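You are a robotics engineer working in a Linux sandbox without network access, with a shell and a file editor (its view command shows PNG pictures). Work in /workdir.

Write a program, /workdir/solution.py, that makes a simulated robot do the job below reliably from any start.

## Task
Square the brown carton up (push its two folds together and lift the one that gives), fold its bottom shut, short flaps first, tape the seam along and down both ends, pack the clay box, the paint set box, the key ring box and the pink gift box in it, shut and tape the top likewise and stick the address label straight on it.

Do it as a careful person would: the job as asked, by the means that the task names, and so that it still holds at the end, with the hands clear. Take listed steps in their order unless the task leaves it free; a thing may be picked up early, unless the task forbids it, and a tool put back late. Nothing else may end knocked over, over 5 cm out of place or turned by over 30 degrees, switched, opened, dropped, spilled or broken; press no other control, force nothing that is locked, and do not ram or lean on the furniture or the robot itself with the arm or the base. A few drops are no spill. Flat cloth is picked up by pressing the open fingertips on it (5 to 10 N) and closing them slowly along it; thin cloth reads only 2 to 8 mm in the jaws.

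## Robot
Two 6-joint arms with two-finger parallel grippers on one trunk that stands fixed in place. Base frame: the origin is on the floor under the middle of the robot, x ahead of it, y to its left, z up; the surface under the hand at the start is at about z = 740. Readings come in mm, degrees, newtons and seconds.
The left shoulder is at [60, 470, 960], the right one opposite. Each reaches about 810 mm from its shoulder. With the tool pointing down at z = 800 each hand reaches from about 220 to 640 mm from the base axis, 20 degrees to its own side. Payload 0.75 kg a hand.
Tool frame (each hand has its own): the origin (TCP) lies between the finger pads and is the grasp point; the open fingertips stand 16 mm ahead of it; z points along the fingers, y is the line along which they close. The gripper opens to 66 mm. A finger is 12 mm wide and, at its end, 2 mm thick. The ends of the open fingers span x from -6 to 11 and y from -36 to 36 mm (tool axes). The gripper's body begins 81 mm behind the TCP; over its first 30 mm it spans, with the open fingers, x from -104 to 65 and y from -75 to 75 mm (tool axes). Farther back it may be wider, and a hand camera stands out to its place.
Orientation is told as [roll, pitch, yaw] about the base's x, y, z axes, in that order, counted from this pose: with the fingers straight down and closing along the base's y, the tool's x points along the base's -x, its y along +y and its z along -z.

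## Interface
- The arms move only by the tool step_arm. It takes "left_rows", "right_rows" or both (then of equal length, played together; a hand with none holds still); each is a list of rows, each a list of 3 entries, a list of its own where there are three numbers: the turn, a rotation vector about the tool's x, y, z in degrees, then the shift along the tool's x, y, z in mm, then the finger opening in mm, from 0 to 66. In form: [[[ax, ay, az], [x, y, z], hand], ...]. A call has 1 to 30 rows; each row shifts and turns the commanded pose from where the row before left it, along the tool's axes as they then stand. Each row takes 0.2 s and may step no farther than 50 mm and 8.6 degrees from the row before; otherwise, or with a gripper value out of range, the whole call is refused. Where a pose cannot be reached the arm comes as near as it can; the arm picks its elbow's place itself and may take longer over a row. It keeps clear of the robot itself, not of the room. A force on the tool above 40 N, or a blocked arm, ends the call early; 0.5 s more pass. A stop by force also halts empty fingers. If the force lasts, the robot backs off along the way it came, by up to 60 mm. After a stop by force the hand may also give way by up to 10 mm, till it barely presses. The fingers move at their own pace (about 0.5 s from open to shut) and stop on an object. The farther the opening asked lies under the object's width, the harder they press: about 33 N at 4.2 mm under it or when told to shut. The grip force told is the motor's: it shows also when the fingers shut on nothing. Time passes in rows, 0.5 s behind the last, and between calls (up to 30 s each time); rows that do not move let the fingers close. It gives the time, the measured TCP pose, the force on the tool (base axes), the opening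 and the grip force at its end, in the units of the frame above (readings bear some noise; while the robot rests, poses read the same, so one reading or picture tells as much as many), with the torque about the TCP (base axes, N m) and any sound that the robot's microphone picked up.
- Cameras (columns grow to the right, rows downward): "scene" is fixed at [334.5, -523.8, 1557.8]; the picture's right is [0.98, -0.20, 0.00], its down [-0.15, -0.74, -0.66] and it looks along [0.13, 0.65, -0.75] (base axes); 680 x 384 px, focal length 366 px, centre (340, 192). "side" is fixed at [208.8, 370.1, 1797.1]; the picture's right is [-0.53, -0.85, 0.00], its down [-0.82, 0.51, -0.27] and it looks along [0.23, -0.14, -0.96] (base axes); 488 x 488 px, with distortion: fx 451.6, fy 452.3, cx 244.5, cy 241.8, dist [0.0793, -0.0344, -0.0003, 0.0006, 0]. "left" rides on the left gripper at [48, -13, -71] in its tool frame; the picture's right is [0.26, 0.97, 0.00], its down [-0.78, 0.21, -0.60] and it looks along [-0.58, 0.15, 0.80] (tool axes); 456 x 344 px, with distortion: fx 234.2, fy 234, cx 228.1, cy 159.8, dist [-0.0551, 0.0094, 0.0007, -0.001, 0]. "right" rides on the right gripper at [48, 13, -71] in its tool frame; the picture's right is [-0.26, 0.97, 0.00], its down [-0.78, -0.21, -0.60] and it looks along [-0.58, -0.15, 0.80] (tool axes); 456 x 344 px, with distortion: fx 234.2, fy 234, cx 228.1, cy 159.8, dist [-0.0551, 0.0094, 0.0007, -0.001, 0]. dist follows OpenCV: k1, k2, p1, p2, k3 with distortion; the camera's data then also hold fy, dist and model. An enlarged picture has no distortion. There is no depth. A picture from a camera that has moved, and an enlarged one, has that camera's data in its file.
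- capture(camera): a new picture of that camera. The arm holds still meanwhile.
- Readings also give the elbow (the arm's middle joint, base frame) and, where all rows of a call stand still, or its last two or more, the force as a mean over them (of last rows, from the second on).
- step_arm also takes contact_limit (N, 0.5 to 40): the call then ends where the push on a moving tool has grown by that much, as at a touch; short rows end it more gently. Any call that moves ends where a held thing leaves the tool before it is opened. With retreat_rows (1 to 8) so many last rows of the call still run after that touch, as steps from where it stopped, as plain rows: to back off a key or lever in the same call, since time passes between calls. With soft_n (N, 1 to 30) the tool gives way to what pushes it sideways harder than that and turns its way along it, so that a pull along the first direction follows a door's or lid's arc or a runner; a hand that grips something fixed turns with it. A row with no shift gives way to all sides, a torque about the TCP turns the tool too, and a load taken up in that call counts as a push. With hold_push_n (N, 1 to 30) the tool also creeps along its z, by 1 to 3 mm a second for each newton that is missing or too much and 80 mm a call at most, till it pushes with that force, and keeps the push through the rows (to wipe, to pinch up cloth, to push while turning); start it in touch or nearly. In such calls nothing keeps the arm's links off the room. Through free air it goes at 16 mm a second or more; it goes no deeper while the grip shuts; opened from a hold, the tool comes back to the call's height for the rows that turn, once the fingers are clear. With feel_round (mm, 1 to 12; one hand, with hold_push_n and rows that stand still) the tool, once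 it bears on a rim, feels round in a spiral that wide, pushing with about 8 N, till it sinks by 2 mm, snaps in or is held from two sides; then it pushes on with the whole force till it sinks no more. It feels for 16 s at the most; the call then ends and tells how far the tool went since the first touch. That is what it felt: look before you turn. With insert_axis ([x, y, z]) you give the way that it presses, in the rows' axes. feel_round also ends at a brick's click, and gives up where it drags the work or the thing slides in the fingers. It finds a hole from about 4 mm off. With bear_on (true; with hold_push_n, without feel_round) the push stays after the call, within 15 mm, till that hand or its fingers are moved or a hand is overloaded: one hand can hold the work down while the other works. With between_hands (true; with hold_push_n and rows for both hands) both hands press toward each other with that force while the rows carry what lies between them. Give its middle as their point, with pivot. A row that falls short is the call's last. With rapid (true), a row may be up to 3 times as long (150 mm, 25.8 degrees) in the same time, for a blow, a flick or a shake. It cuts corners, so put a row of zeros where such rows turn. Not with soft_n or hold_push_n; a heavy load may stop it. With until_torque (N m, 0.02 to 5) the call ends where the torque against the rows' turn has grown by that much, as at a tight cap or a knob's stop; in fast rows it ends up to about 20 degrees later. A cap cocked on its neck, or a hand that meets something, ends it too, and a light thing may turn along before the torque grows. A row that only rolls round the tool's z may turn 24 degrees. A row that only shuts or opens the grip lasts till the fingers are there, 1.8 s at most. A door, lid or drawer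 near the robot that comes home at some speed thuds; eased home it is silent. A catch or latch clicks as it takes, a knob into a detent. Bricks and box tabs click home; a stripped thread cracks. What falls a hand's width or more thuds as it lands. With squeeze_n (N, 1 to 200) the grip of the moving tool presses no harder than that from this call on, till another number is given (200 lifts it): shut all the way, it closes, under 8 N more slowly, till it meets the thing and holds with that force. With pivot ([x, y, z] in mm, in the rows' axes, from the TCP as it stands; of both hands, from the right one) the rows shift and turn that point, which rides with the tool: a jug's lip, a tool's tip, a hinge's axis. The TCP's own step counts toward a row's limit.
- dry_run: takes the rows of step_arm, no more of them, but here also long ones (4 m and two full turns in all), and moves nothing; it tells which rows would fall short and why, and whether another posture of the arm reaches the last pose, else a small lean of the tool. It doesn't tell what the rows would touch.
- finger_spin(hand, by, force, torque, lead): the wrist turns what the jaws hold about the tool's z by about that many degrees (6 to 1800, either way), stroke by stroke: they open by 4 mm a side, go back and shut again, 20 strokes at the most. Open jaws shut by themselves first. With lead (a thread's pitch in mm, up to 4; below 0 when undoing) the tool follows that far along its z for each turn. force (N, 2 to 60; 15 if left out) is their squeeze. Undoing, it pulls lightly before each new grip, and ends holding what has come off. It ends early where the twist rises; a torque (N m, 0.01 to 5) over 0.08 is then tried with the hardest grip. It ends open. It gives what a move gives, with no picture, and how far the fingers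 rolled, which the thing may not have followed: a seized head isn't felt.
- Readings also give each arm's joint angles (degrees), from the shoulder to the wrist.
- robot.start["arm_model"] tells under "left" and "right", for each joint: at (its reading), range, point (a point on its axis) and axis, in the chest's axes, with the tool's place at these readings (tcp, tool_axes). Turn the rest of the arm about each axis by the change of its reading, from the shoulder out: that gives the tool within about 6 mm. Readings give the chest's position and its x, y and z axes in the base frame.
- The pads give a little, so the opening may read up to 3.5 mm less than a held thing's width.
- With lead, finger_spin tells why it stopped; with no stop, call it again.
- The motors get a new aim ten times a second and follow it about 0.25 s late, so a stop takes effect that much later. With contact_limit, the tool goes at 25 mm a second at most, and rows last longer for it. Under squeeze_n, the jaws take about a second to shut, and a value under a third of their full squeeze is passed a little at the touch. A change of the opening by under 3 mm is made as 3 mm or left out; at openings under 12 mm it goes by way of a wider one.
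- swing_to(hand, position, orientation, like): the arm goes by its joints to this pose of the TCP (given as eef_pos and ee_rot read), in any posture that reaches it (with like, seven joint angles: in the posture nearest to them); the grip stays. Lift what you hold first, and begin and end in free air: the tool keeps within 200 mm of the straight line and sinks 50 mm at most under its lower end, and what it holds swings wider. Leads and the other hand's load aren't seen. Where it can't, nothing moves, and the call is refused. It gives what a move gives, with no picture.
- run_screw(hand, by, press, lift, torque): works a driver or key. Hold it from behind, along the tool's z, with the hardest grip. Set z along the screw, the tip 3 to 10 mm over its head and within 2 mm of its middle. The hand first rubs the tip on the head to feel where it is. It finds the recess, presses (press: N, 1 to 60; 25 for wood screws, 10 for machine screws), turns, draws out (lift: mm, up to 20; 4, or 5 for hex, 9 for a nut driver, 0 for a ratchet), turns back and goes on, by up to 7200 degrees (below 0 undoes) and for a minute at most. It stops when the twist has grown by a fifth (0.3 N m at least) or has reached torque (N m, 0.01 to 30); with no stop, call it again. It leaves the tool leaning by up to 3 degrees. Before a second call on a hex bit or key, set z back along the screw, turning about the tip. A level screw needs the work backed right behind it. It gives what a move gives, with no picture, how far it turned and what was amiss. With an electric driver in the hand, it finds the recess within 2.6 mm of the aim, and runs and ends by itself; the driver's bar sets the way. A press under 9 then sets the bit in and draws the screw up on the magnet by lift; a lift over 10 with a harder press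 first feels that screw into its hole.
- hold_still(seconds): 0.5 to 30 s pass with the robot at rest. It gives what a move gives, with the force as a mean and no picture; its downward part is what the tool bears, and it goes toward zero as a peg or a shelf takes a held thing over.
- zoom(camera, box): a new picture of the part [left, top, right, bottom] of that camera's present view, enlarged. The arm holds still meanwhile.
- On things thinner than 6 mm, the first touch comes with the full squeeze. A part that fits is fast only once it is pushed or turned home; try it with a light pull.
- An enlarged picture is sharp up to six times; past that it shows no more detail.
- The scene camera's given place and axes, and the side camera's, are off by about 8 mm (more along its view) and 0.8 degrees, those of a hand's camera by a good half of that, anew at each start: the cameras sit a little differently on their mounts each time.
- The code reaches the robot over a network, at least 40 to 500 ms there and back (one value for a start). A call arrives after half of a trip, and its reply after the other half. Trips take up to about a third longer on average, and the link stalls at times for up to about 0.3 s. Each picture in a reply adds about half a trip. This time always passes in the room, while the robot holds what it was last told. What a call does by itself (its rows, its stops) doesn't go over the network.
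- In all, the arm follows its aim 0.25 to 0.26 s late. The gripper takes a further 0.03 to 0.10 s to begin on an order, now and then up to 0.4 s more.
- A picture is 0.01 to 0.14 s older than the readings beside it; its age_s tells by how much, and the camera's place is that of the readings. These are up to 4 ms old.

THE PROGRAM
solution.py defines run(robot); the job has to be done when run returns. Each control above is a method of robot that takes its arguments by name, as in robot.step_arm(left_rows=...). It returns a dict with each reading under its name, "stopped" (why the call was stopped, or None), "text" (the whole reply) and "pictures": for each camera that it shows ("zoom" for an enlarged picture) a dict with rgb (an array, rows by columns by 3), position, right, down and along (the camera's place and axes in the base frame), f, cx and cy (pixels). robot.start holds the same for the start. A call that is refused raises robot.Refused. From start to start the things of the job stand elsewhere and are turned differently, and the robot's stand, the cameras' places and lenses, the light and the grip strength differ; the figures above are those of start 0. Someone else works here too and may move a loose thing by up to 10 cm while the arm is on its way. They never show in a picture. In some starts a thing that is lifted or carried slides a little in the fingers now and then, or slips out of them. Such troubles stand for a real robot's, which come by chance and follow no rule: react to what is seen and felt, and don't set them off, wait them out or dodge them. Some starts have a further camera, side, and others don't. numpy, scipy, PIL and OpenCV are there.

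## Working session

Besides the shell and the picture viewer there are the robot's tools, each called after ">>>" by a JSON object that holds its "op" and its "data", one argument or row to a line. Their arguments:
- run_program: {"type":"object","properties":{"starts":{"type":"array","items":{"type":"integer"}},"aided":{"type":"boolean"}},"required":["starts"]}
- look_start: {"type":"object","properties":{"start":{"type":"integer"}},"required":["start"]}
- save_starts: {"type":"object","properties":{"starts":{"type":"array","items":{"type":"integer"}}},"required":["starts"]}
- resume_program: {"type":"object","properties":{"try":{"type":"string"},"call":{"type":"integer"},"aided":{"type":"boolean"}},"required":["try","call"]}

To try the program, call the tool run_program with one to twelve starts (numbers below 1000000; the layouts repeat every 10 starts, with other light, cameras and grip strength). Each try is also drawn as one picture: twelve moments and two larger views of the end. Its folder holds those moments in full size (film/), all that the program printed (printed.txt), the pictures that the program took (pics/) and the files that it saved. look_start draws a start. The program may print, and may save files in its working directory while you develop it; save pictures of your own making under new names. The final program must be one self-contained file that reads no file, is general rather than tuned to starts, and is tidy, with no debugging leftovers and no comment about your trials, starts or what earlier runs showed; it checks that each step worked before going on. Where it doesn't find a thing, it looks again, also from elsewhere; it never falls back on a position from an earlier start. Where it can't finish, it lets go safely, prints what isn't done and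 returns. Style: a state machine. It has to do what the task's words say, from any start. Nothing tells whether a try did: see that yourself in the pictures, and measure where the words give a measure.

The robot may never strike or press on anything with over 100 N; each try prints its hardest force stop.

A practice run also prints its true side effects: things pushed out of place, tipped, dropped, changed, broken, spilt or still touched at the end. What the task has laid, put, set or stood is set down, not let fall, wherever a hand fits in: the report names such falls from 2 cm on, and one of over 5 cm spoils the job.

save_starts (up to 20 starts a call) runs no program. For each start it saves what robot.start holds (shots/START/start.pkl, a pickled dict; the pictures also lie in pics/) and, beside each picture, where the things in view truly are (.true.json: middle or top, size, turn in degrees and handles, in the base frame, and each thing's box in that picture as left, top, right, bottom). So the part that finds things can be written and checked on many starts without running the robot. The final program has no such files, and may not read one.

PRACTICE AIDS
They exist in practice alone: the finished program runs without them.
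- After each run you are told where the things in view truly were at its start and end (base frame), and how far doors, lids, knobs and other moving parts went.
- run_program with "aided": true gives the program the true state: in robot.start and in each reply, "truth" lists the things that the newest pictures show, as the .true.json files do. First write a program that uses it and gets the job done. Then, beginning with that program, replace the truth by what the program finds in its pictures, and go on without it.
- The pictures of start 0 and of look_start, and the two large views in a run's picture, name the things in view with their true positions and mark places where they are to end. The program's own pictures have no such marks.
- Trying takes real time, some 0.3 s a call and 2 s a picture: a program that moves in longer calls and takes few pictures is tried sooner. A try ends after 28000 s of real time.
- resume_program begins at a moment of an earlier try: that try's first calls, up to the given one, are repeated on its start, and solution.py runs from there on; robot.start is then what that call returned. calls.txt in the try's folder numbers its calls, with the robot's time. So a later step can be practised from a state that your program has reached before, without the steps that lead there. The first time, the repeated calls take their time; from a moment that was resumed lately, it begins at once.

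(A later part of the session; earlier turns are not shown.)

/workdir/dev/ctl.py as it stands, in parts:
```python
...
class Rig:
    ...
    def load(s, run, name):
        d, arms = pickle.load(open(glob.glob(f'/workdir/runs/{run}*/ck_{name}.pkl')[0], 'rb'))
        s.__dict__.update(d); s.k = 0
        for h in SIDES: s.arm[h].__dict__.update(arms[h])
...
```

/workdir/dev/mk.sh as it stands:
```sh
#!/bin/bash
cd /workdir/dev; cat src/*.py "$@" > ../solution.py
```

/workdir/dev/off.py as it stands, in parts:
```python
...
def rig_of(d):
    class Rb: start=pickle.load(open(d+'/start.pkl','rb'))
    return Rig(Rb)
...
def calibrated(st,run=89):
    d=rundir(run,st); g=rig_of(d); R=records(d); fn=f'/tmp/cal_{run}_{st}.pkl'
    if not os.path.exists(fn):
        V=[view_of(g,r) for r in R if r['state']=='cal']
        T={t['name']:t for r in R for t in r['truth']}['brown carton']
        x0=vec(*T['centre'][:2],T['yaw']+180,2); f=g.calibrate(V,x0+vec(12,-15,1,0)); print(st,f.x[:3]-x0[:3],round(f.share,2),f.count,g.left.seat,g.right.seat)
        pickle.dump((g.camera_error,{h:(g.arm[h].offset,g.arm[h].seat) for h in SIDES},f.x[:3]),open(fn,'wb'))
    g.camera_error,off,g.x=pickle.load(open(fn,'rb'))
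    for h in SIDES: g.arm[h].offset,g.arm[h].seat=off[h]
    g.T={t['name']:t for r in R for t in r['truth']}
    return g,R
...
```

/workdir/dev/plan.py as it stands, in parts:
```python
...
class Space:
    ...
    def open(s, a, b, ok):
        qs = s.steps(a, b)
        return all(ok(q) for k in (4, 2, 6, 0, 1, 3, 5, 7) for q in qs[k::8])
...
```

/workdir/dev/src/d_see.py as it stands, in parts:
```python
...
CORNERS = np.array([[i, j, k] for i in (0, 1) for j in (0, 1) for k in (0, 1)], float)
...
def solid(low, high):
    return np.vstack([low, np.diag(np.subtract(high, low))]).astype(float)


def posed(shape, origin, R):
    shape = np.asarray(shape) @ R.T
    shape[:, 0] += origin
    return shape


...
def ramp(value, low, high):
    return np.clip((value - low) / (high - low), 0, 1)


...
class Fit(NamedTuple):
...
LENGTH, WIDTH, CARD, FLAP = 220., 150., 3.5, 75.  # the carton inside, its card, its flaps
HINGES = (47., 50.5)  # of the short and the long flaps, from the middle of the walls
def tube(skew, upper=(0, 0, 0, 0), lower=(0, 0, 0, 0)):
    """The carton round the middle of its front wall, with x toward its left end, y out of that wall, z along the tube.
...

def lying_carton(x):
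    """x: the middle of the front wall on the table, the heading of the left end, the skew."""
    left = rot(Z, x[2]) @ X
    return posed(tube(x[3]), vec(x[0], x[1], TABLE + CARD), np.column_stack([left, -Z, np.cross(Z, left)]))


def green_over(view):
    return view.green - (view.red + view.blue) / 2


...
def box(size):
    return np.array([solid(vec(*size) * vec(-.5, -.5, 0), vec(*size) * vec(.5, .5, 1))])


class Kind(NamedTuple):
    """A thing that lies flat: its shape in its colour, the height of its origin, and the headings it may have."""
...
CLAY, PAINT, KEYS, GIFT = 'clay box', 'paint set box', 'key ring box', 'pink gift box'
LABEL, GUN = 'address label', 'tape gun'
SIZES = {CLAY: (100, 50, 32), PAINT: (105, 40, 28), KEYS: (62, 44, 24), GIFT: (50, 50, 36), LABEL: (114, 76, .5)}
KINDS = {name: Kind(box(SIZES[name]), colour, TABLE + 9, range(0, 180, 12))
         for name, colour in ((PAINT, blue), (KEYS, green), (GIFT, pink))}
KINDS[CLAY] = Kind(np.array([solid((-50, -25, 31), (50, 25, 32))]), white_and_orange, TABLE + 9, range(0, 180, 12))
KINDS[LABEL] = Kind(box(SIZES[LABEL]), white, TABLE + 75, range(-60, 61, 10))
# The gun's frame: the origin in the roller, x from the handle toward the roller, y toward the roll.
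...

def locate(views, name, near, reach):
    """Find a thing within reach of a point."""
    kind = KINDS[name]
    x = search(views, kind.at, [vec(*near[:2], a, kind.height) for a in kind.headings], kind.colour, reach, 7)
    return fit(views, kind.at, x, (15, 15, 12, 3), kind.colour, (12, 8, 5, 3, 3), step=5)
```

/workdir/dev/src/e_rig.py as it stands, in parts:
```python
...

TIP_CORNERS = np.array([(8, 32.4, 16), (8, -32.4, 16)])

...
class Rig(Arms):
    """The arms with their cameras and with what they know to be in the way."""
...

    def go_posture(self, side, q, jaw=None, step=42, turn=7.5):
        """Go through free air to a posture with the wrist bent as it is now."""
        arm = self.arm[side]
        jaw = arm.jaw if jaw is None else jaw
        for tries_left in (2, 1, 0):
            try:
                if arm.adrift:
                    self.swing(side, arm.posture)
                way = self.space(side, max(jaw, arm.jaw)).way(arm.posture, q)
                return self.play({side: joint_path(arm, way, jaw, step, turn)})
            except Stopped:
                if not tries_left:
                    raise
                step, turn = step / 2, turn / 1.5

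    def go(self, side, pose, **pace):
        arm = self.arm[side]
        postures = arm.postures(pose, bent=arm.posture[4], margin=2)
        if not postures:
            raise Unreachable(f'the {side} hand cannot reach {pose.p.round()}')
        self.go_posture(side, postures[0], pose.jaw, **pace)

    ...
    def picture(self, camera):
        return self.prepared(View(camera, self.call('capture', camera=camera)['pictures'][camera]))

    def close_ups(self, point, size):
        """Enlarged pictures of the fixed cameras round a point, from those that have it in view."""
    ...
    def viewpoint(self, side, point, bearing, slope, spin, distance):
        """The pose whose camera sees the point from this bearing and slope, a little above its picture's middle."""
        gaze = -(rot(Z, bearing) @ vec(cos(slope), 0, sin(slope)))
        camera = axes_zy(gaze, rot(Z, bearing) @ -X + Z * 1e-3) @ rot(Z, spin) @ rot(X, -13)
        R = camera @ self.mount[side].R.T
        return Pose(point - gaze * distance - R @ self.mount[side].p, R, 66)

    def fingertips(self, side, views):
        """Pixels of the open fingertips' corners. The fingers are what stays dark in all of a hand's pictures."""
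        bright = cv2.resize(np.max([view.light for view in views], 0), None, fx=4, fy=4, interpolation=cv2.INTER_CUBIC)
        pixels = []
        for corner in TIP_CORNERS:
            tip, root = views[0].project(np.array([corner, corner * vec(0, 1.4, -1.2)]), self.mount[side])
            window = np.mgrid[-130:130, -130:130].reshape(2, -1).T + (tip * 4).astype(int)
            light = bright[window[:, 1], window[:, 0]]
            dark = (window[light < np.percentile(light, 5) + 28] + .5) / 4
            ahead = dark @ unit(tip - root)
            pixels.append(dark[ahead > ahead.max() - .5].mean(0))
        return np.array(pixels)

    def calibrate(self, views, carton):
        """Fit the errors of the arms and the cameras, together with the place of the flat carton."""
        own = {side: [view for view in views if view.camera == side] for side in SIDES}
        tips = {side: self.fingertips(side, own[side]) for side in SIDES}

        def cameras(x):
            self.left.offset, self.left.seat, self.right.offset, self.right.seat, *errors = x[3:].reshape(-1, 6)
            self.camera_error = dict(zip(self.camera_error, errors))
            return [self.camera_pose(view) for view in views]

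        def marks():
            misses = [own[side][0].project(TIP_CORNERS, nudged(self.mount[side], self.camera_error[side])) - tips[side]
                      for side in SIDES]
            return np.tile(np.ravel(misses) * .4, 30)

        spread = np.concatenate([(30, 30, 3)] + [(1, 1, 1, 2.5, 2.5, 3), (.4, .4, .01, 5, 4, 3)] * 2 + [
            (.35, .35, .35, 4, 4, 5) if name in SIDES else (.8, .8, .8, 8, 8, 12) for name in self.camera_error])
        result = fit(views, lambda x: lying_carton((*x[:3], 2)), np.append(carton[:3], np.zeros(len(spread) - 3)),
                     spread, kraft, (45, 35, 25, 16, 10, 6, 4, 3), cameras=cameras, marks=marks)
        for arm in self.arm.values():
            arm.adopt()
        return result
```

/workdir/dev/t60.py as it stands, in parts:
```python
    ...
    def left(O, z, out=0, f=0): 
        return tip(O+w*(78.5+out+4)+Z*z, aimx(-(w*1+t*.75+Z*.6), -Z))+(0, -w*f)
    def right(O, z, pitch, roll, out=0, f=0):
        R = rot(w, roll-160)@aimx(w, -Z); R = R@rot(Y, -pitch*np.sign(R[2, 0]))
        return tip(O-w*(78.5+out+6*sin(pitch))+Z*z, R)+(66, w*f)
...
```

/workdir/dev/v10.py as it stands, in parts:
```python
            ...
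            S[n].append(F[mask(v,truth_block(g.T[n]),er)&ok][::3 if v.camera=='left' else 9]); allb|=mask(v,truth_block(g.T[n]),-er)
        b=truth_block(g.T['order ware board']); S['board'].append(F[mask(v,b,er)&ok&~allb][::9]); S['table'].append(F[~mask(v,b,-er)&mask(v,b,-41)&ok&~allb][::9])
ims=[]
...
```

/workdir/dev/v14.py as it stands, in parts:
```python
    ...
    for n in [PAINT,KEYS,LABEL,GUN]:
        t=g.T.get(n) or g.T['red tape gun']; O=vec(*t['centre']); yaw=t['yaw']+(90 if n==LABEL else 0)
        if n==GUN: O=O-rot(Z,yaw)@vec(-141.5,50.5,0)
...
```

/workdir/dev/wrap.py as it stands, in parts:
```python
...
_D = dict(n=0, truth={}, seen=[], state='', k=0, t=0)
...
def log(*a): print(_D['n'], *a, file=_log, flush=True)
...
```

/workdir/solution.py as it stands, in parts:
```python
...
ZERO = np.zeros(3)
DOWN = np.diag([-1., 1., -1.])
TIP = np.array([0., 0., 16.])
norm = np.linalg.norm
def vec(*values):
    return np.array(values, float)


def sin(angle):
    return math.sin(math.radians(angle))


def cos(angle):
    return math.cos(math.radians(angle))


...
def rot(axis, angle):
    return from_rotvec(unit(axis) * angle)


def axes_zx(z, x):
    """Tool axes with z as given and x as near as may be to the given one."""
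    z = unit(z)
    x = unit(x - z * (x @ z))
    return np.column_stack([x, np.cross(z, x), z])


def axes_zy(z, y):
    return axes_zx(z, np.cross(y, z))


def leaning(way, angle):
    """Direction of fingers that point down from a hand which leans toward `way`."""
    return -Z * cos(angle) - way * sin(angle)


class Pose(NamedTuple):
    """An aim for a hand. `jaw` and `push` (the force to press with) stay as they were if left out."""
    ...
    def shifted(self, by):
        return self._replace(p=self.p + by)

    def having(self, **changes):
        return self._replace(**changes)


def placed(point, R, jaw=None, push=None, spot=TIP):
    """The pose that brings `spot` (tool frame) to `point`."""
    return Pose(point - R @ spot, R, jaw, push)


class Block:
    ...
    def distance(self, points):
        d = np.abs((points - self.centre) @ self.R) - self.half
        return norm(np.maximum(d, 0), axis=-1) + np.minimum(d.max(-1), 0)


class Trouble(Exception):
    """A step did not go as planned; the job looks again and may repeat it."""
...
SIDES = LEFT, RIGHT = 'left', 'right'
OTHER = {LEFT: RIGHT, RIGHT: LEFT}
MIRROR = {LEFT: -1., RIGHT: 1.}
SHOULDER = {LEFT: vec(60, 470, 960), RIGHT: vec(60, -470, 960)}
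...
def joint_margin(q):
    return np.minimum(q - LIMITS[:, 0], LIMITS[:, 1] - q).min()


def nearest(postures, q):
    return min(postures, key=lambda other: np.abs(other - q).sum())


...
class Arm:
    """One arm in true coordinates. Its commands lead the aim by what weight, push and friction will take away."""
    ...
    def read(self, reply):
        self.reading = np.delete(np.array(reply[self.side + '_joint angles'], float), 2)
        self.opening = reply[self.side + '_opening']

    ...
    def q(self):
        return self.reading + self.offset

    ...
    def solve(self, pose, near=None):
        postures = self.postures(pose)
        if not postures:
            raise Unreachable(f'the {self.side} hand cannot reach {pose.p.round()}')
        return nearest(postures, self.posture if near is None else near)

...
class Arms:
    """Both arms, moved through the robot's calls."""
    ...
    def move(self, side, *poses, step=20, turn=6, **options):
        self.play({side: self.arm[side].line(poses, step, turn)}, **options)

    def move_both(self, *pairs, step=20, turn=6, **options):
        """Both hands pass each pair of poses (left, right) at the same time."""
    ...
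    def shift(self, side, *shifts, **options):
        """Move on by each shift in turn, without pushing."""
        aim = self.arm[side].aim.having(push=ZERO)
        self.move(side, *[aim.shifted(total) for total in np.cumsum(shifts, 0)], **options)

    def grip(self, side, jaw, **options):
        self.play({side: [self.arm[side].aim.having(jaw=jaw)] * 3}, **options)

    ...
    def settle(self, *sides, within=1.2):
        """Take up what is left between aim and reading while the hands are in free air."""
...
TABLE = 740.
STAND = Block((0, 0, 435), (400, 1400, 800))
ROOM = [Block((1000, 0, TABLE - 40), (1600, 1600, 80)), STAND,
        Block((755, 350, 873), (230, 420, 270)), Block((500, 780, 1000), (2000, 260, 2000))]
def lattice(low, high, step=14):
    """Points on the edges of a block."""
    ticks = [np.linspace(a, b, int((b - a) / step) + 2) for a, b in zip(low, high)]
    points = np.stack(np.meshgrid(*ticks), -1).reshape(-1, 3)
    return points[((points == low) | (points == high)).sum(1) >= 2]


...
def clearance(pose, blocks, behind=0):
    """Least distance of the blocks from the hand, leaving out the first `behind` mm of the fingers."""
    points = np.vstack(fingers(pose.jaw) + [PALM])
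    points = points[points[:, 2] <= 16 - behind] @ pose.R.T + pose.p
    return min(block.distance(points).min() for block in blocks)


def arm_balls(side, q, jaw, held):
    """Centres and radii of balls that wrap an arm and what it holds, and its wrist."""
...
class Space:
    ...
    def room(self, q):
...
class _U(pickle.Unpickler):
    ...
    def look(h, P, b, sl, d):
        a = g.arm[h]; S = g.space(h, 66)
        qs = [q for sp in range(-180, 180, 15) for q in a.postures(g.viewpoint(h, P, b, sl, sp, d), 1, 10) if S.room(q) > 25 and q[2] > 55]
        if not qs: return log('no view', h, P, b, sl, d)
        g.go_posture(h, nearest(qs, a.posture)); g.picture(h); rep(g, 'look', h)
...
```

View /workdir/pics/m.png

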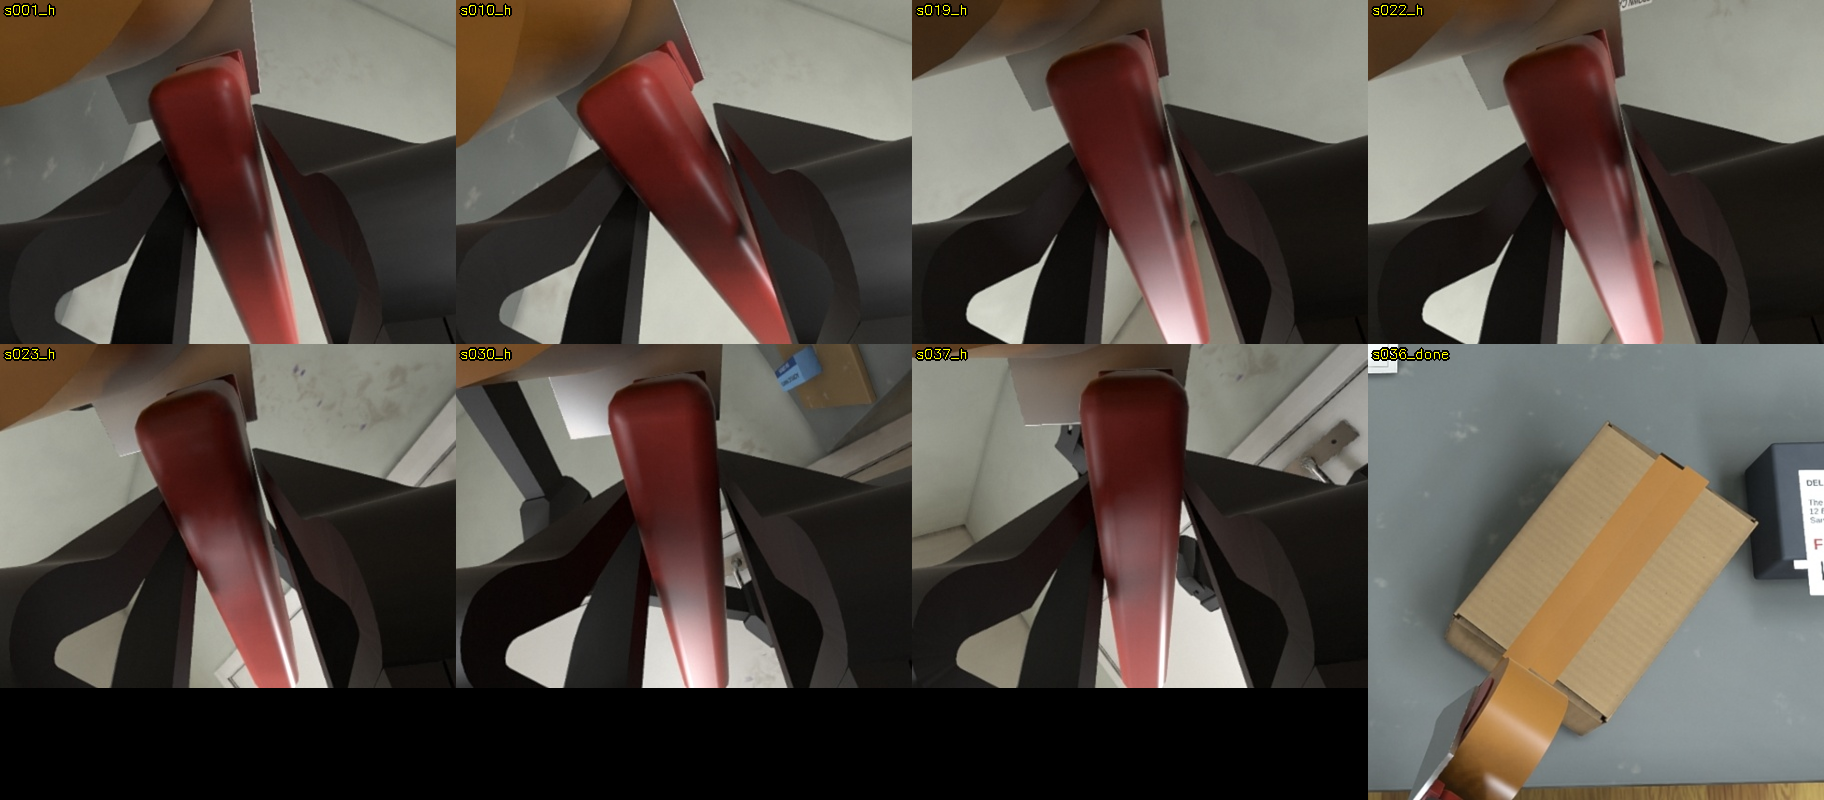

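```bash
cd /workdir/dev; python3 - <<'EOF'
s=open('src/d_see.py').read()
a=s.index("def lying_carton(x):"); b=s.index("def green_over")
s=s[:a]+'''LYING, UPTURNED, UPRIGHT = 'lying', 'upturned', 'upright'
WAIST = {UPTURNED: TABLE + 126, UPRIGHT: TABLE + 52.5}


class Carton:
    """Where the carton is and how it is folded.

    x, y: the middle of its plan or, while it lies, of the wall that it lies on. t points along its length to the left
    end, w across it to the back. The flaps are the upper ones (left, back, right, front), folded inward."""

    def __init__(self, stance, x, y, heading, skew=90., *flaps):
        self.stance, self.heading, self.skew, self.flaps = stance, heading, skew, flaps or (0, 0, 0, 0)
        self.numbers = vec(x, y, heading, skew, *self.flaps)
        self.centre, self.t, self.w = vec(x, y, 0), rot(Z, heading) @ X, rot(Z, heading) @ -Y
        if stance != LYING:
            self.short_hinge, self.long_hinge = (WAIST[stance] + hinge for hinge in HINGES)
            self.top = self.long_hinge + 2

    def point(self, s, w, z):
        return self.centre + self.t * s + self.w * w + Z * z

    def folded(self, *flaps, skew=90.):
        return Carton(self.stance, *self.numbers[:3], skew, *flaps)

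    def toward(self, other, share):
        return Carton(self.stance, *(self.numbers + (other.numbers - self.numbers) * share))

    @property
    def shape(self):
        if self.stance == LYING:
            return posed(tube(self.skew), self.point(0, 0, TABLE + CARD), np.column_stack([self.t, -Z, -self.w]))
        origin = self.point(WIDTH / 2 * cos(self.skew), -WIDTH / 2 * sin(self.skew), WAIST[self.stance])
        return posed(tube(self.skew, self.flaps, [90 * (self.stance == UPRIGHT)] * 4), origin, rot(Z, self.heading))

    @property
    def block(self):
        return bounds(self.shape, self.heading)


def bounds(shape, yaw):
    """The upright block round a shape, down to the table."""
    corners = (shape[:, :1] + CORNERS @ shape[:, 1:]).reshape(-1, 3) @ rot(Z, yaw)
    low, high = np.append(corners[:, :2].min(0), TABLE), corners.max(0)
    return Block(rot(Z, yaw) @ (low + high) / 2, high - low, yaw)


def lying_carton(x):
    return Carton(LYING, *x).shape


'''+s[b:]
s=s.replace('''LABEL, GUN = 'address label', 'tape gun'
''','''LABEL, GUN, BOARD = 'address label', 'tape gun', 'board'
''')
s=s.replace('''KINDS[LABEL] =''','''KINDS[BOARD] = Kind(box((330, 200, 9)), kraft, TABLE, range(0, 180, 6))
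KINDS[LABEL] =''')
s=s.replace('''def locate(views, name, near, reach):
    """Find a thing within reach of a point."""
    kind = KINDS[name]
    x = search(views, kind.at, [vec(*near[:2], a, kind.height) for a in kind.headings], kind.colour, reach, 7)
    return fit(views, kind.at, x, (15, 15, 12, 3), kind.colour, (12, 8, 5, 3, 3), step=5)
''','''def locate(views, name, near, reach):
    """Find a thing within reach of a point."""
    kind = KINDS[name]
    x = search(views, kind.at, [vec(*near[:2], a, kind.height) for a in kind.headings], kind.colour, reach, 7)
    return fit(views, kind.at, x, (15, 15, 12, 3), kind.colour, (12, 8, 5, 3, 3), step=5)


def room_taken(name, x):
    """The block that a thing takes up; the label's includes its feeder."""
    whole = {LABEL: [solid((-57, -60, 0), (86, 60, 1))], GUN: [solid((-295, -12, 0), (12, 113, 29))]}
    return bounds(posed(whole.get(name, KINDS[name].shape), vec(x[0], x[1], x[3]), rot(Z, x[2])), x[2])
''')
open('src/d_see.py','w').write(s)

s=open('src/e_rig.py').read()
s=s.replace('''    def fingertips(self''','''    def look(self, side, point, bearing, slope, distance):
        """A picture of the point by the hand's camera, from as near the given side as the arm can get; or none."""
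        arm, space = self.arm[side], self.space(side, 66)
        for turned in (0, 20, -20, 45, -45):
            poses = [self.viewpoint(side, point, bearing + turned, slope, spin, distance) for spin in range(-180, 180, 15)]
            postures = [q for pose in poses for q in arm.postures(pose, 1, 10) if q[2] > 45 and space.room(q) > 25]
            if postures:
                self.go_posture(side, nearest(postures, arm.solve(PARKED[side], arm.posture * [1, 1, 1, 0, 0, 0] + 90 * np.eye(6)[4])), 66)
                return [self.picture(side)]
        return []

    def park(self, *sides):
        for side in sides:
            self.go(side, PARKED[side])

    def fingertips(self''')
s=s.replace('''TIP_CORNERS =''','''PARKED = {side: Pose(vec(330, -MIRROR[side] * 440, 1060), DOWN, 66) for side in SIDES}
TIP_CORNERS =''')
s=s.replace("nearest(postures, arm.solve(PARKED[side], arm.posture * [1, 1, 1, 0, 0, 0] + 90 * np.eye(6)[4]))","nearest(postures, arm.postures(PARKED[side], 1)[0])")
open('src/e_rig.py','w').write(s)
EOF
cat > src/f_hands.py <<'EOF'
# ------------------------------------------------------------------------------ where the hands go on the carton

def pressers(carton, push, lift=0):
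    """Both hands' open fingertips on the flat carton."""
    R = rot(Z, carton.heading - 90) @ DOWN
    return [placed(carton.point(s, 0, TABLE + 9 + lift), R, 66, -Z * push) for s in (30, -180)]


def chisels(carton, angle, aside, off=0., lift=0.):
    """The left fingers, shut, at the fold on the table; one right finger in the notch of the fold that rises."""
    def by_angle(angles, values):
        return np.interp(angle, angles, values)

    square = rot(Z, carton.heading - 90)
    along = carton.t * by_angle((15, 35, 60, 90, 104, 115), (18, 12, 9, 4, 3, 0)) * (not off)
    down = Z * by_angle((15, 35, 60, 90, 130), (0, 3, 9, 14, 12)) * (not off)
    notch = carton.point(-LENGTH / 2 - WIDTH * cos(angle) - 1.5 * sin(angle) - off, aside,
                         TABLE + CARD + WIDTH * sin(angle) + lift)
    return (placed(carton.point(LENGTH / 2 + 1 + off, aside, TABLE + 3 + lift),
                   square @ rot(X, -by_angle((65, 100), (28, 41))) @ DOWN, 0, -along, spot=(0, -2, 16)),
            placed(notch, square @ rot(X, by_angle((8, 45, 90), (15, 40, 45))) @ DOWN, 66, along - down,
                   spot=(0, -33, 16)))


def opening_path(flat, goal, aside, angles):
    """The chisels at each angle, while the carton is taken from where it lay to the goal."""
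    return [chisels(flat.toward(goal, ramp(angle, 20, 60)), angle, aside) for angle in angles]


def on_flap(hinge, out, angle, radius, off):
    """A point `off` outside a flap that is folded inward by the angle; `out` is its wall's outward direction."""
    return hinge + out * (off * cos(angle) - radius * sin(angle)) + Z * (radius * cos(angle) + off * sin(angle))


def fork(carton, angle, off, aside):
    """The open right hand: one fingertip on the right short flap, the other finger's pad on the back long flap."""
    R = axes_zx((carton.t * cos(35) - carton.w * sin(35)) * sin(65) - Z * cos(65), -Z)
    hinge = carton.point(-LENGTH / 2, 24.4 + aside, carton.short_hinge)
    point = on_flap(hinge, -carton.t, angle, 45, off + CARD + 6 * abs(sin(25 - angle)))
    return placed(point, R, 66, spot=(0, -33 * np.sign(R[:, 1] @ carton.w), 16))


def straddlers(carton, inside, depth, jaw=66):
    """Both hands astride the end walls, their middles `inside` them and their tips `depth` under the hinges."""
    R = axes_zx(leaning(-carton.w, 13), -carton.w)
    return [placed(carton.point(end * (LENGTH / 2 - inside), 18, carton.short_hinge - depth), R, jaw) for end in (1, -1)]


def folders(carton, angle, radius=50, off=0, push=0):
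    """Both hands' shut fingertips on the long flaps."""
    lean = np.interp(angle, (0, 90), (29, 42))
    poses = []
    for side in (1, -1):
        out = carton.w * side
        R = axes_zy(leaning(carton.t * side, 25) * cos(lean) - out * sin(lean), carton.w)
        point = on_flap(carton.point(-15, 76.75 * side, carton.long_hinge), out, angle, radius, off + 5.5)
        poses.append(placed(point, R, 0, -push * (out * cos(angle) + Z * sin(angle))))
    return poses


def seam_holder(carton, aside, height, push=0):
    """The open left hand with a fingertip on each long flap."""
    return placed(carton.point(42, aside, carton.top + height), axes_zx(leaning(carton.t, 35), carton.t), 66, -Z * push)


EOF
cat > src/g_job.py <<'EOF'
# ----------------------------------------------------------------------------------------------------- the job

CARTON = 'carton'
BOXES = (CLAY, PAINT, GIFT, KEYS)
SIGHTS = ((120, 40, 90), (180, 40, 120), (200, 40, -120), (60, 55, 30), (100, 40, -90), (140, 40, -60),
          (140, 40, -30), (80, 40, 90), (80, 40, 120))  # bearing, slope and spin of the left camera in calibrating


def check(condition, complaint):
    if not condition:
        raise Trouble(complaint)


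class Job(Rig):
    """Each state does one step, checks it and returns the next state."""

    def __init__(self, robot):
        super().__init__(robot)
        self.carton = None
        self.place = {}  # of the things: x, y, heading, height
        self.front = None  # the table reaches at least this near to the robot

    # ---- knowing where things are

    def expect(self, carton):
        self.carton = carton
        self.obstacles[CARTON] = carton.block

    def note(self, name, x):
        self.place[name] = x
        self.obstacles[name] = room_taken(name, x)

    def find(self, name, side, near, reach, views=(), distance=330):
        """Find a thing in the views given; look again from other sides until it is plain to see."""
        views = list(views)
        for bearing, slope in ((180, 85), (200, 55), (140, 60), (250, 65), (100, 70), (None, None)):
            if views:
                result = locate(views, name, near, reach)
                if result.share > .6 and result.count > 45 and result.doubt[:2].max() < 2:
                    return self.note(name, result.x)
                if result.share > .4:
                    near = result.x
            if slope:
                views += self.look(side, vec(*near[:2], KINDS[name].height), bearing * -MIRROR[side], slope, distance)
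        raise Trouble(f'the {name} is not to be seen')

    def see_carton(self, *others, sides=SIDES):
        """Measure the carton, which is as expected or like one of the others, though perhaps shifted."""
        stance = self.carton.stance
        middle = self.carton.block.centre + Z * self.carton.block.half[2] / 2
        spread = (15, 15, 8, 10, .1, .1, .1, .1) if stance == LYING else (15, 15, 8, 8, 20, 20, 20, 20)

        def model(x):
            return Carton(stance, *x).shape

        views = []
        for bearing, slope in ((125, 62), (170, 50), (85, 50)):
            for side in sides:
                views += self.look(side, middle, bearing * -MIRROR[side], slope, 390)
            views += self.close_ups(middle, 520)
            starts = [carton.numbers + np.eye(8)[2] * turn for carton in (self.carton, *others) for turn in (0, -8, 8, -18, 18)]
            result = fit(views, model, search(views, model, starts, kraft, 130, 9), spread, kraft, (16, 12, 8, 5, 3, 3))
            if result.share > .65 and result.doubt[:2].max() < 2:
                self.expect(Carton(stance, *result.x))
                return self.carton
        raise Trouble('the carton is not to be seen')

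    # ---- getting ready

    def calibrate(self):
        self.obstacles = {'things': Block((500, 0, TABLE + 40), (500, 1300, 90))}
        self.park(*SIDES)
        views = [self.picture(name) for name in self.fixed]
        ahead = (SHOULDER[LEFT] + SHOULDER[RIGHT]) / 2 + vec(370, 100, 0)
        x = search(views, lying_carton, [vec(*ahead[:2], a, 2) for a in range(60, 121, 6)], kraft, 160, 13)
        x = fit(views, lying_carton, x, (30, 30, 8, .01), kraft, (20, 12, 8, 6)).x
        middle = Carton(LYING, *x).block.centre
        views = self.close_ups(middle, 520)
        for side in SIDES:
            m = -MIRROR[side]
            for bearing, slope, spin in SIGHTS:
                try:
                    self.go(side, self.viewpoint(side, middle + Y * 15 * m, bearing * m, slope, spin * m, 400))
                except Unreachable:
                    continue
                views.append(self.picture(side))
            self.park(side)
        result = self.fit_errors(views, x)
        check(result.share > .75, 'the pictures of the flat carton do not agree')
        self.expect(Carton(LYING, *result.x[:3], 2))
        return self.survey

    def survey(self):
        for side, names, y in ((LEFT, BOXES + (BOARD,), 420), (RIGHT, (LABEL, GUN), -340)):
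            middle = vec(self.carton.centre[0] + 20, y, TABLE + 30)
            views = []
            for along, bearing in ((-70, 180), (70, 180), (0, 230)):
                views += self.look(side, middle + Y * along, bearing * -MIRROR[side], 85 - abs(bearing - 180) / 2, 370)
            for name in names:
                self.find(name, side, middle + X * 130 * (name == GUN), 190, views)
            self.park(side)
        del self.obstacles['things']
        self.front = max(self.place[GUN][0] - 295, self.carton.centre[0] - 130)
        return self.slide

    # ---- squaring up

    def opened_place(self):
        return Carton(LYING, max(395, self.front + 90), self.place[LABEL][1] + 270, 90, 2)

    def room_to_open(self, flat, aside):
        """How far the card and both hands stay from all else if the carton is squared up from this place."""
        blocks = [block for name, block in self.obstacles.items() if name not in (CARTON, GUN)]
        poses = [pose for pair in opening_path(flat, self.opened_place(), aside, (2, 20, 35)) for pose in pair]
        rim = flat.block.centre + lattice(-flat.block.half, flat.block.half, 25) @ flat.block.R.T
        return min([clearance(pose, blocks) for pose in poses + list(chisels(flat, 2, aside, 7))]
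                   + [block.distance(rim).min() + 4 for block in blocks + [STAND]])

    def slide(self):
        """Drag the flat carton to where both hands have room at its folds."""
        flat = self.see_carton(*[self.carton.folded(skew=skew) for skew in (2, 25, 50, 75)])
        if flat.skew > 55:
            return self.stand_up
        asides = (0, -15, -30)
        self.aside = max(asides, key=lambda aside: min(self.room_to_open(flat, aside), 10) + aside / 30)
        if self.room_to_open(flat, self.aside) > 5:
            return self.square
        places = [(Carton(LYING, x, flat.centre[1] + dy, turn, 2), aside) for aside in asides[::2] for turn in (82, 90, 98)
                  for x in np.arange(max(345, self.front + 30), flat.centre[0] + 15, 12) for dy in range(-36, 37, 9)]
        goal, _ = max(places, key=lambda place: min(self.room_to_open(*place), 16)
                      - norm((place[0].numbers - flat.numbers)[:3] * (1, 1, 2)) / 60)
        for side, pose in zip(SIDES, pressers(flat, 0, 45)):
            self.go(side, pose)
        self.move_both(pressers(flat, 0, 8), pressers(flat, 10), step=8)
        self.move_both(pressers(goal, 10), step=5, turn=1)
        self.move_both(pressers(goal, 0, 3), pressers(goal, 0, 60), step=12)
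        self.expect(goal)
        return self.slide

    def square(self):
        """Push the folds together, lift the one that gives, and bend the walls past square so that they stay open."""
        flat, goal, aside = self.carton, self.opened_place(), self.aside
        for side, pose in zip(SIDES, chisels(flat, 2, aside, 6, 60)):
            self.go(side, pose)
        self.move_both(chisels(flat, 2, aside, 6, 12), step=12)
        self.settle(*SIDES)
        self.move_both(chisels(flat, 2, aside, 6, -.5), step=4)
        self.settle(*SIDES, within=.8)
        self.move_both(chisels(flat, 2, aside, .1, -.5), chisels(flat, 2, aside), step=2)
        self.move_both(*opening_path(flat, goal, aside, np.arange(3, 20, 1.3)))
        risen = self.right.pose.p + self.right.pose.R @ (0, -33, 16) - flat.centre
        check(risen @ flat.t < -240 and abs(risen[2] - TABLE - 53) < 12, 'the fold did not rise')
        self.move_both(*opening_path(flat, goal, aside, np.arange(20, 102, 2.5)))
        self.shift(LEFT, goal.t * 12 + Z * 12, goal.t * 30 + Z * 60, goal.t * 70 + Z * 70, step=12)
        self.move(RIGHT, *[chisels(goal, angle, aside)[1] for angle in (*range(104, 133, 4), *range(128, 99, -4))])
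        self.move(RIGHT, *[chisels(goal, angle, aside, 2, -3)[1] for angle in range(96, 71, -3)], step=4)
        self.shift(RIGHT, Z * 50 - goal.t * 40)
        self.expect(goal.folded(skew=77))
        return self.slide

    def stand_up(self):
        """Pinch the top wall by its bottom flap and tip the tube on end, bottom up."""
        lying = self.carton
        goal = Carton(UPTURNED, max(385, self.front + 80), 45, 108, 74)
        start = lying.point(60 - WIDTH * cos(lying.skew), -47, TABLE + CARD + WIDTH * sin(lying.skew) + CARD / 2)
        end = goal.point(60 - WIDTH / 2 * cos(goal.skew), WIDTH / 2 * sin(goal.skew) + CARD / 2, goal.short_hinge - 1)

        def hand(point, pitch, jaw, carton=lying):
            return placed(point, axes_zx(carton.w * cos(pitch) - Z * sin(pitch), carton.t), jaw)

        self.park(RIGHT)
        self.go(LEFT, hand(start - lying.w * 112 + Z * 70, 8, 40))
        self.move(LEFT, hand(start - lying.w * 95 + Z * 5, 8, 40), hand(start, 8, 40), hand(start, 5, 40), step=12)
        self.grip(LEFT, 0)
        check(1 < self.left.opening < 8, 'the wall is not between the fingers')
        path = []
        for pitch in range(5, 91, 5):
            share = (pitch - 5) / 85
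            point = (start + (end - start) * share) * (1, 1, 0) + Z * (TABLE + 14 + 172 * sin(pitch) + 150 * cos(pitch))
            path.append(hand(point, pitch, 0, lying.toward(goal, share)))
        self.move(LEFT, *path, step=12, turn=4)
        self.move(LEFT, hand(end, 90, 0, goal), step=4)
        self.grip(LEFT, 24)
        self.shift(LEFT, Z * 45, Z * 55 + goal.t * 40, step=10)
        self.expect(goal)
        return self.start_flap

    # ---- folding an end shut

    def start_flap(self):
        """The left hand twists the skewed tube square, and the right one folds in the first short flap to keep it so."""
        carton = self.see_carton(self.carton.folded(0, 0, 45, 0, skew=87))
        if carton.skew > 83:
            return self.crease
        end = carton.point(LENGTH / 2 + CARD / 2, 0, carton.short_hinge - 5)
        skewed, square = (rot(Z, carton.heading + angle - 180) @ DOWN for angle in (carton.skew, 90))
        self.go(LEFT, placed(end + Z * 110, skewed, 30))
        self.move(LEFT, placed(end, skewed), step=12)
        self.grip(LEFT, 0)
        check(1 < self.left.opening < 8, 'the end wall is not between the fingers')
        self.go(RIGHT, fork(carton, 0, 50, 30).shifted(Z * 25))
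        self.move(RIGHT, fork(carton, 0, 16, 15), fork(carton, 0, 16, 0), step=8)
        self.move(LEFT, placed(end, square), turn=2)
        self.move(RIGHT, fork(carton, 0, 2, -3), step=6)
        self.move(RIGHT, *[fork(carton, angle, -3, -3 - min(angle, 20) * .3) for angle in range(5, 81, 5)])
        self.move(RIGHT, *[fork(carton, angle, 5, 3) for angle in range(75, 20, -5)], fork(carton, 0, 50, 3))
        self.shift(RIGHT, Z * 50 - carton.t * 20)
        self.grip(LEFT, 24)
        self.shift(LEFT, Z * 50, Z * 55 + carton.t * 30, step=12)
        self.expect(carton.folded(0, 0, 42, 0, skew=87))
        return self.start_flap

    def taping_place(self):
        label = self.place[LABEL]
        return Carton(self.carton.stance, max(420, self.front + 95), label[1] + 218, 141, *self.carton.numbers[3:])

    def crease(self):
        """Fold both short flaps right against their walls, so that they stay flat, and carry the carton to the tape."""
        carton, goal = self.carton, self.taping_place()
        for side, pose in zip(SIDES, straddlers(carton, -52, -100)):
            self.go(side, pose)
        way = ((-48, -55), (-38, -55), (-10, -48), (6, -30), (9, 0), (9, 32))
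        bent = [straddlers(carton, *way[2]), straddlers(carton, *way[0])]
        for_right = way if carton.flaps[2] < 20 else ((-20, -62), (-5, -52), (-3, -48), *way[3:])
        self.move_both(*[(straddlers(carton, *a)[0], straddlers(carton, *b)[1]) for a, b in zip(way, for_right)], step=9)
        self.move_both(*[straddlers(carton, 4, 32, 0)] * 4)
        check(all(4.5 < arm.opening < 14 for arm in self.arm.values()), 'a short flap is not folded against its wall')
        self.move_both(*[straddlers(carton.toward(goal, k), 4, 32 - 4 * (k < 1), 0) for k in np.linspace(0, 1, 9)],
                       step=9, turn=3)
        self.move_both(*[straddlers(goal, 9, 32)] * 3, straddlers(goal, 9, -40), straddlers(goal, 9, -90), step=12)
        self.expect(goal.folded(100, carton.flaps[1], 100, carton.flaps[3]))
        return self.shut

    def shut(self):
        """Fold both long flaps down, and hand them over to the left hand alone."""
        carton = self.see_carton()
        first = min(carton.flaps[1], carton.flaps[3])
        ready = folders(carton, first - 17, 88) if first < -25 else folders(carton, first, 62, 24)
        for side, pose in zip(SIDES, ready):
            self.go(side, pose.shifted(Z * 50))
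        self.move_both(ready, step=12)
        self.move_both(folders(carton, first, 65 if first < -25 else 50, 4), step=6)
        self.move_both(*[folders(carton, angle, np.interp(angle, (-55, -24), (65, 50)), -2, min(9, 2 + (angle - first) / 4))
                         for angle in np.append(np.arange(first + 4, 90, 4), 92)])
        tips = [arm.pose.p + arm.pose.R @ TIP for arm in self.arm.values()]
        check(max(tip[2] for tip in tips) < carton.top + 9, 'the long flaps do not go down')
        self.move(LEFT, *[folders(carton, angle)[0] for angle in range(85, 10, -10)])
        self.shift(LEFT, carton.w * 20 + Z * 35)
        self.expect(carton.folded(100, 40, 100, 90))
        carton = self.see_carton(sides=(LEFT,))
        self.go(LEFT, seam_holder(carton, 32, 88))
        self.move(LEFT, seam_holder(carton, 32, 43), seam_holder(carton, 10, 24, 5), seam_holder(carton, 0, 6, 9),
                  seam_holder(carton, 0, 2, 24), step=6)
        self.shift(RIGHT, ZERO, Z * 40 - carton.w * 60)
        self.expect(carton.folded(100, 90, 100, 90))
        check((self.left.pose.p + self.left.pose.R @ TIP)[2] < carton.top + 8, 'the long flaps are not held shut')
        return self.fetch_gun

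    def fetch_gun(self):
        return None


EOF
sed -i 's/    def calibrate(self, views, carton):/    def fit_errors(self, views, carton):/' src/e_rig.py; sed -i 's/g.calibrate(/g.fit_errors(/' off.py
cat > src/z_run.py <<'EOF'
def run(robot):
    job = Job(robot)
    state = job.calibrate
    while state:
        state = state()
EOF
cat > wrap2.py <<'EOF'

# ---- development driver ----
def _cart(c): return np.round(c.numbers, 1)
def _truth(*names):
    out = []
    for t in _D['seen']:
        n = t['name']
        if n == 'brown carton': out.append(f"C{t['centre']} y{t['yaw']} t{t['tilt']}")
        elif n.startswith('brown carton') and t.get('now'): out.append(''.join(w[0] for w in n.replace('back', 'Back').split()[2:])+'=%d' % t['now'])
        elif any(k in n for k in names) and 'centre' in t: out.append(f"{n[:9]}{t['centre']} y{t.get('yaw')} t{t.get('tilt')}")
    return ' '.join(out)
_fit = fit
def fit(views, model, x, *a, **k):
    r = _fit(views, model, x, *a, **k); log('   fit', len(views), r.x[:8], 'doubt', r.doubt[:4], 'share %.2f' % r.share, r.count); return r
_see = Job.see_carton
def _dev_see(s, *a, **k):
    try: return _see(s, *a, **k)
    finally: log('   truth', _truth())
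Job.see_carton = _dev_see
_note = Job.note
def _dev_note(s, name, x):
    t = _D['truth'].get({GUN: 'red tape gun', BOARD: 'order ware board'}.get(name, name), {}); log('   note', name, x, t.get('centre'), t.get('yaw')); return _note(s, name, x)
Job.note = _dev_note
_play = Arms.play
def _dev_play(s, paths, **k):
    try: return _play(s, paths, **k)
    finally:
        f = sys._getframe(1); names = []
        while f and f.f_code.co_name != _D['state']: names.append(f.f_code.co_name); f = f.f_back
        if 'go_posture' not in names:
            log('  L%d' % (f.f_lineno if f else 0), *['%s e%s o%.1f F%s q%s' % (h[0], (s.arm[h].pose.p-s.arm[h].aim.p), s.arm[h].opening, np.round(s.reply[h+'_force']).astype(int), s.arm[h].q[[2, 4]].round().astype(int)) for h in paths])
Arms.play = _dev_play
def _save(job, state):
    d = {k: v for k, v in job.__dict__.items() if k not in ('robot', 'reply')}
    pickle.dump((d, state, {k: v for k, v in _D.items() if k != 'pic'}), open('ck_%d_%s_%.1f.pkl' % (_D['n'], state, _D['t']), 'wb'))
def _begin(robot):
    job = Job(robot)
    if robot.start.get('time_s', 0) > 0:
        fs = sorted(glob.glob('/workdir/runs/*/ck_*_%.1f.pkl' % robot.start['time_s']), key=os.path.getmtime)
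        d, state, D = pickle.load(open(fs[-1], 'rb')); job.__dict__.update(d); _D.update(D); log('resumed', fs[-1])
        return job, getattr(job, state)
    pickle.dump(dict(robot.start), open('start.pkl', 'wb'))
    return job, job.calibrate
def run(robot):
    job, state = _begin(robot); count = {}; last = None
    while state and state.__name__ != STOP:
        _D['state'] = name = state.__name__; count[name] = count.get(name, 0)+1; log('STATE', name, 't', _D['t'])
        if count[name] > (6 if name == 'slide' else 2): break
        if _D['n']: _save(job, name)
        try: state = state()
        except Exception as e:
            log('FAILED', name, repr(e), traceback.format_exc().split('\n')[-8:] if not isinstance(e, Trouble) else ''); print('FAILED', name, repr(e)[:90]); break
    else:
        if state: _save(job, state.__name__)
    try:
        for cam in job.fixed: job.picture(cam); log('END', _truth('box', 'label', 'gun'))
        if job.carton: job.close_ups(job.carton.block.centre, 520)
    except Exception as e: log(repr(e))
    print('ended in', _D['state'])
STOP = None
EOF
sed -i 's/^    if .pic. in _D:/    if "pic" in _D and "DRY" not in os.environ:/' wrap.py
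cat > dry2.py <<'EOF'
"""kinematic dry run with a perfect fake robot and true places"""
import sys,pickle,os,json,glob,numpy as np
os.environ['DRY']='1'; os.makedirs('/tmp/dry',exist_ok=True); os.chdir('/tmp/dry'); open('log.txt','w')
exec(open('/workdir/solution.py').read())
st=pickle.load(open(f'/workdir/shots/{sys.argv[1]}/start.pkl','rb')); TR={}
for f in glob.glob(f'/workdir/runs/089_start{sys.argv[1]}/views.pkl'):
    with open(f,'rb') as f:
        try:
            while 1: TR.update({t['name']:t for t in pickle.load(f)['truth']})
        except EOFError: pass
class Fake:
    start=st
    class Refused(Exception): pass
M={}
def _fake(s,name,**kw):
    _D['n']+=1
    for h,a in s.arm.items(): a.reading=a.posture-a.offset; a.opening=a.jaw
    return dict(st,text='',stopped=None)
Arms.call=_fake
_row=Arm.row
def _dry_row(s,pose):
    r=_row(s,pose); q=s.posture; f=sys._getframe(1); names=[]
    while f: names.append(f.f_code.co_name); job=f.f_locals.get('job') ; f=f.f_back if not job else None
    if 'go_posture' not in names:
        m=M.setdefault((_D['state'],s.side),dict(q3=999,q5=999,joint=999,room=(999,''),other=999,wrist=9999))
        m['q3']=min(m['q3'],round(q[2])); m['q5']=min(m['q5'],round(abs(q[4]))); m['joint']=min(m['joint'],round(joint_margin(q)))
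        m['room']=min([m['room']]+[(round(clearance(pose.having(jaw=max(pose.jaw,0)),[b])),n) for n,b in list(job.obstacles.items())+[('room%d'%i,b) for i,b in enumerate(ROOM[1:])] if n!=CARTON])
        c,rad,w=arm_balls(s.side,q,s.jaw,s.held); o=job.arm[OTHER[s.side]]; c2,r2,_=arm_balls(o.side,o.posture,o.jaw,o.held)
        m['other']=min(m['other'],round((norm(c[:,None]-c2,axis=-1)-rad[:,None]-r2).min()))
        if w[0]<265: m['wrist']=min(m['wrist'],round(w[2]))
    return r
Arm.row=_dry_row
def check(c,t): pass
Rig.picture=lambda s,c:None
Rig.close_ups=lambda s,p,z:[]
def true_place(name):
    t=TR[{GUN:'red tape gun',BOARD:'order ware board'}.get(name,name)]; O=vec(*t['centre']); yaw=t['yaw']+(90 if name in(LABEL,BOARD) else 0)
    if name==GUN: O=O-rot(Z,yaw)@vec(-141.5,50.5,0)
    return vec(O[0],O[1],yaw,KINDS[name].height)
def locate(views,name,near,reach): return Fit(true_place(name),np.zeros(4),1,999)
def search(views,model,starts,*a): return starts[0]
def fit(views,model,x,*a,**k): return Fit(np.array(x),np.zeros(8),1,999)
def _cal(s):
    t=TR['brown carton']; s.obstacles={'things':Block((500,0,780),(500,1300,90))}; s.park(*SIDES); s.expect(Carton(LYING,*t['centre'][:2],t['yaw']+180,2)); return s.survey
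Job.calibrate=_cal
_ex=Job.expect
def _dry_ex(s,c): log('   expect',c.stance,c.numbers); _ex(s,c)
Job.expect=_dry_ex
_save=lambda *a:None
if os.path.exists('/workdir/dev/dry_extra.py'): exec(open('/workdir/dev/dry_extra.py').read())
t0=time.time(); run(Fake)
for k,m in M.items():
    if len(sys.argv)>2 or m['q3']<45 or m['q5']<20 or m['joint']<12 or m['room'][0]<10 or m['other']<5 or m['wrist']<912: print(' ',*k,*[f'{a} {b}' for a,b in m.items()])
print(sys.argv[1],'calls',_D['n'],'cpu',round(time.time()-t0))
EOF
./mk.sh wrap.py wrap2.py; python3 dry2.py 0 v; grep -v "  L" /tmp/dry/log.txt | cut -c1-400 | tail -30
```

```text
FAILED start_flap Unreachable('the right hand cannot reach [519. -78. 990.]')
ended in start_flap
  slide left q3 77 q5 56 joint 25 room (78, 'board') other 40 wrist 9999
  slide right q3 66 q5 60 joint 19 room (39, 'address label') other 39 wrist 9999
  square left q3 105 q5 29 joint 33 room (12, 'board') other 165 wrist 9999
  square right q3 87 q5 34 joint 36 room (14, 'address label') other 162 wrist 9999
  stand_up left q3 51 q5 67 joint 29 room (-3, 'room0') other 308 wrist 910
  start_flap left q3 78 q5 70 joint 39 room (161, 'room0') other 140 wrist 9999
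0 calls 49 cpu 3
0 STATE _cal t 0
4    expect lying [430. 100.  90.   2.   0.   0.   0.   0.]
4 STATE survey t 0
7    note clay box [522. 544.   9. 749.] None None
7    note paint set box [530. 464.   2. 749.] None None
7    note pink gift box [545. 305.  -1. 749.] None None
7    note key ring box [538. 385.  12. 749.] None None
7    note board [529. 424.  96. 740.] None None
11    note address label [ 469. -250.    0.  815.] None None
11    note tape gun [ 596.5 -455.5    0.   769. ] None None
12 STATE slide t 0
14    expect lying [430. 100.  90.   2.   0.   0.   0.   0.]
14    truth 
19    expect lying [429. 100.  82.   2.   0.   0.   0.   0.]
19 STATE slide t 0
21    expect lying [429. 100.  82.   2.   0.   0.   0.   0.]
21    truth 
21 STATE square t 0
33    expect lying [395.  20.  90.  77.   0.   0.   0.   0.]
33 STATE slide t 0
35    expect lying [395.  20.  90.  77.   0.   0.   0.   0.]
35    truth 
35 STATE stand_up t 0
44    expect upturned [385.  45. 108.  74.   0.   0.   0.   0.]
44 STATE start_flap t 0
46    expect upturned [385.  45. 108.  74.   0.   0.   0.   0.]
46    truth 
49 FAILED start_flap Unreachable('the right hand cannot reach [519. -78. 990.]') 
49 END 
49 END 
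```

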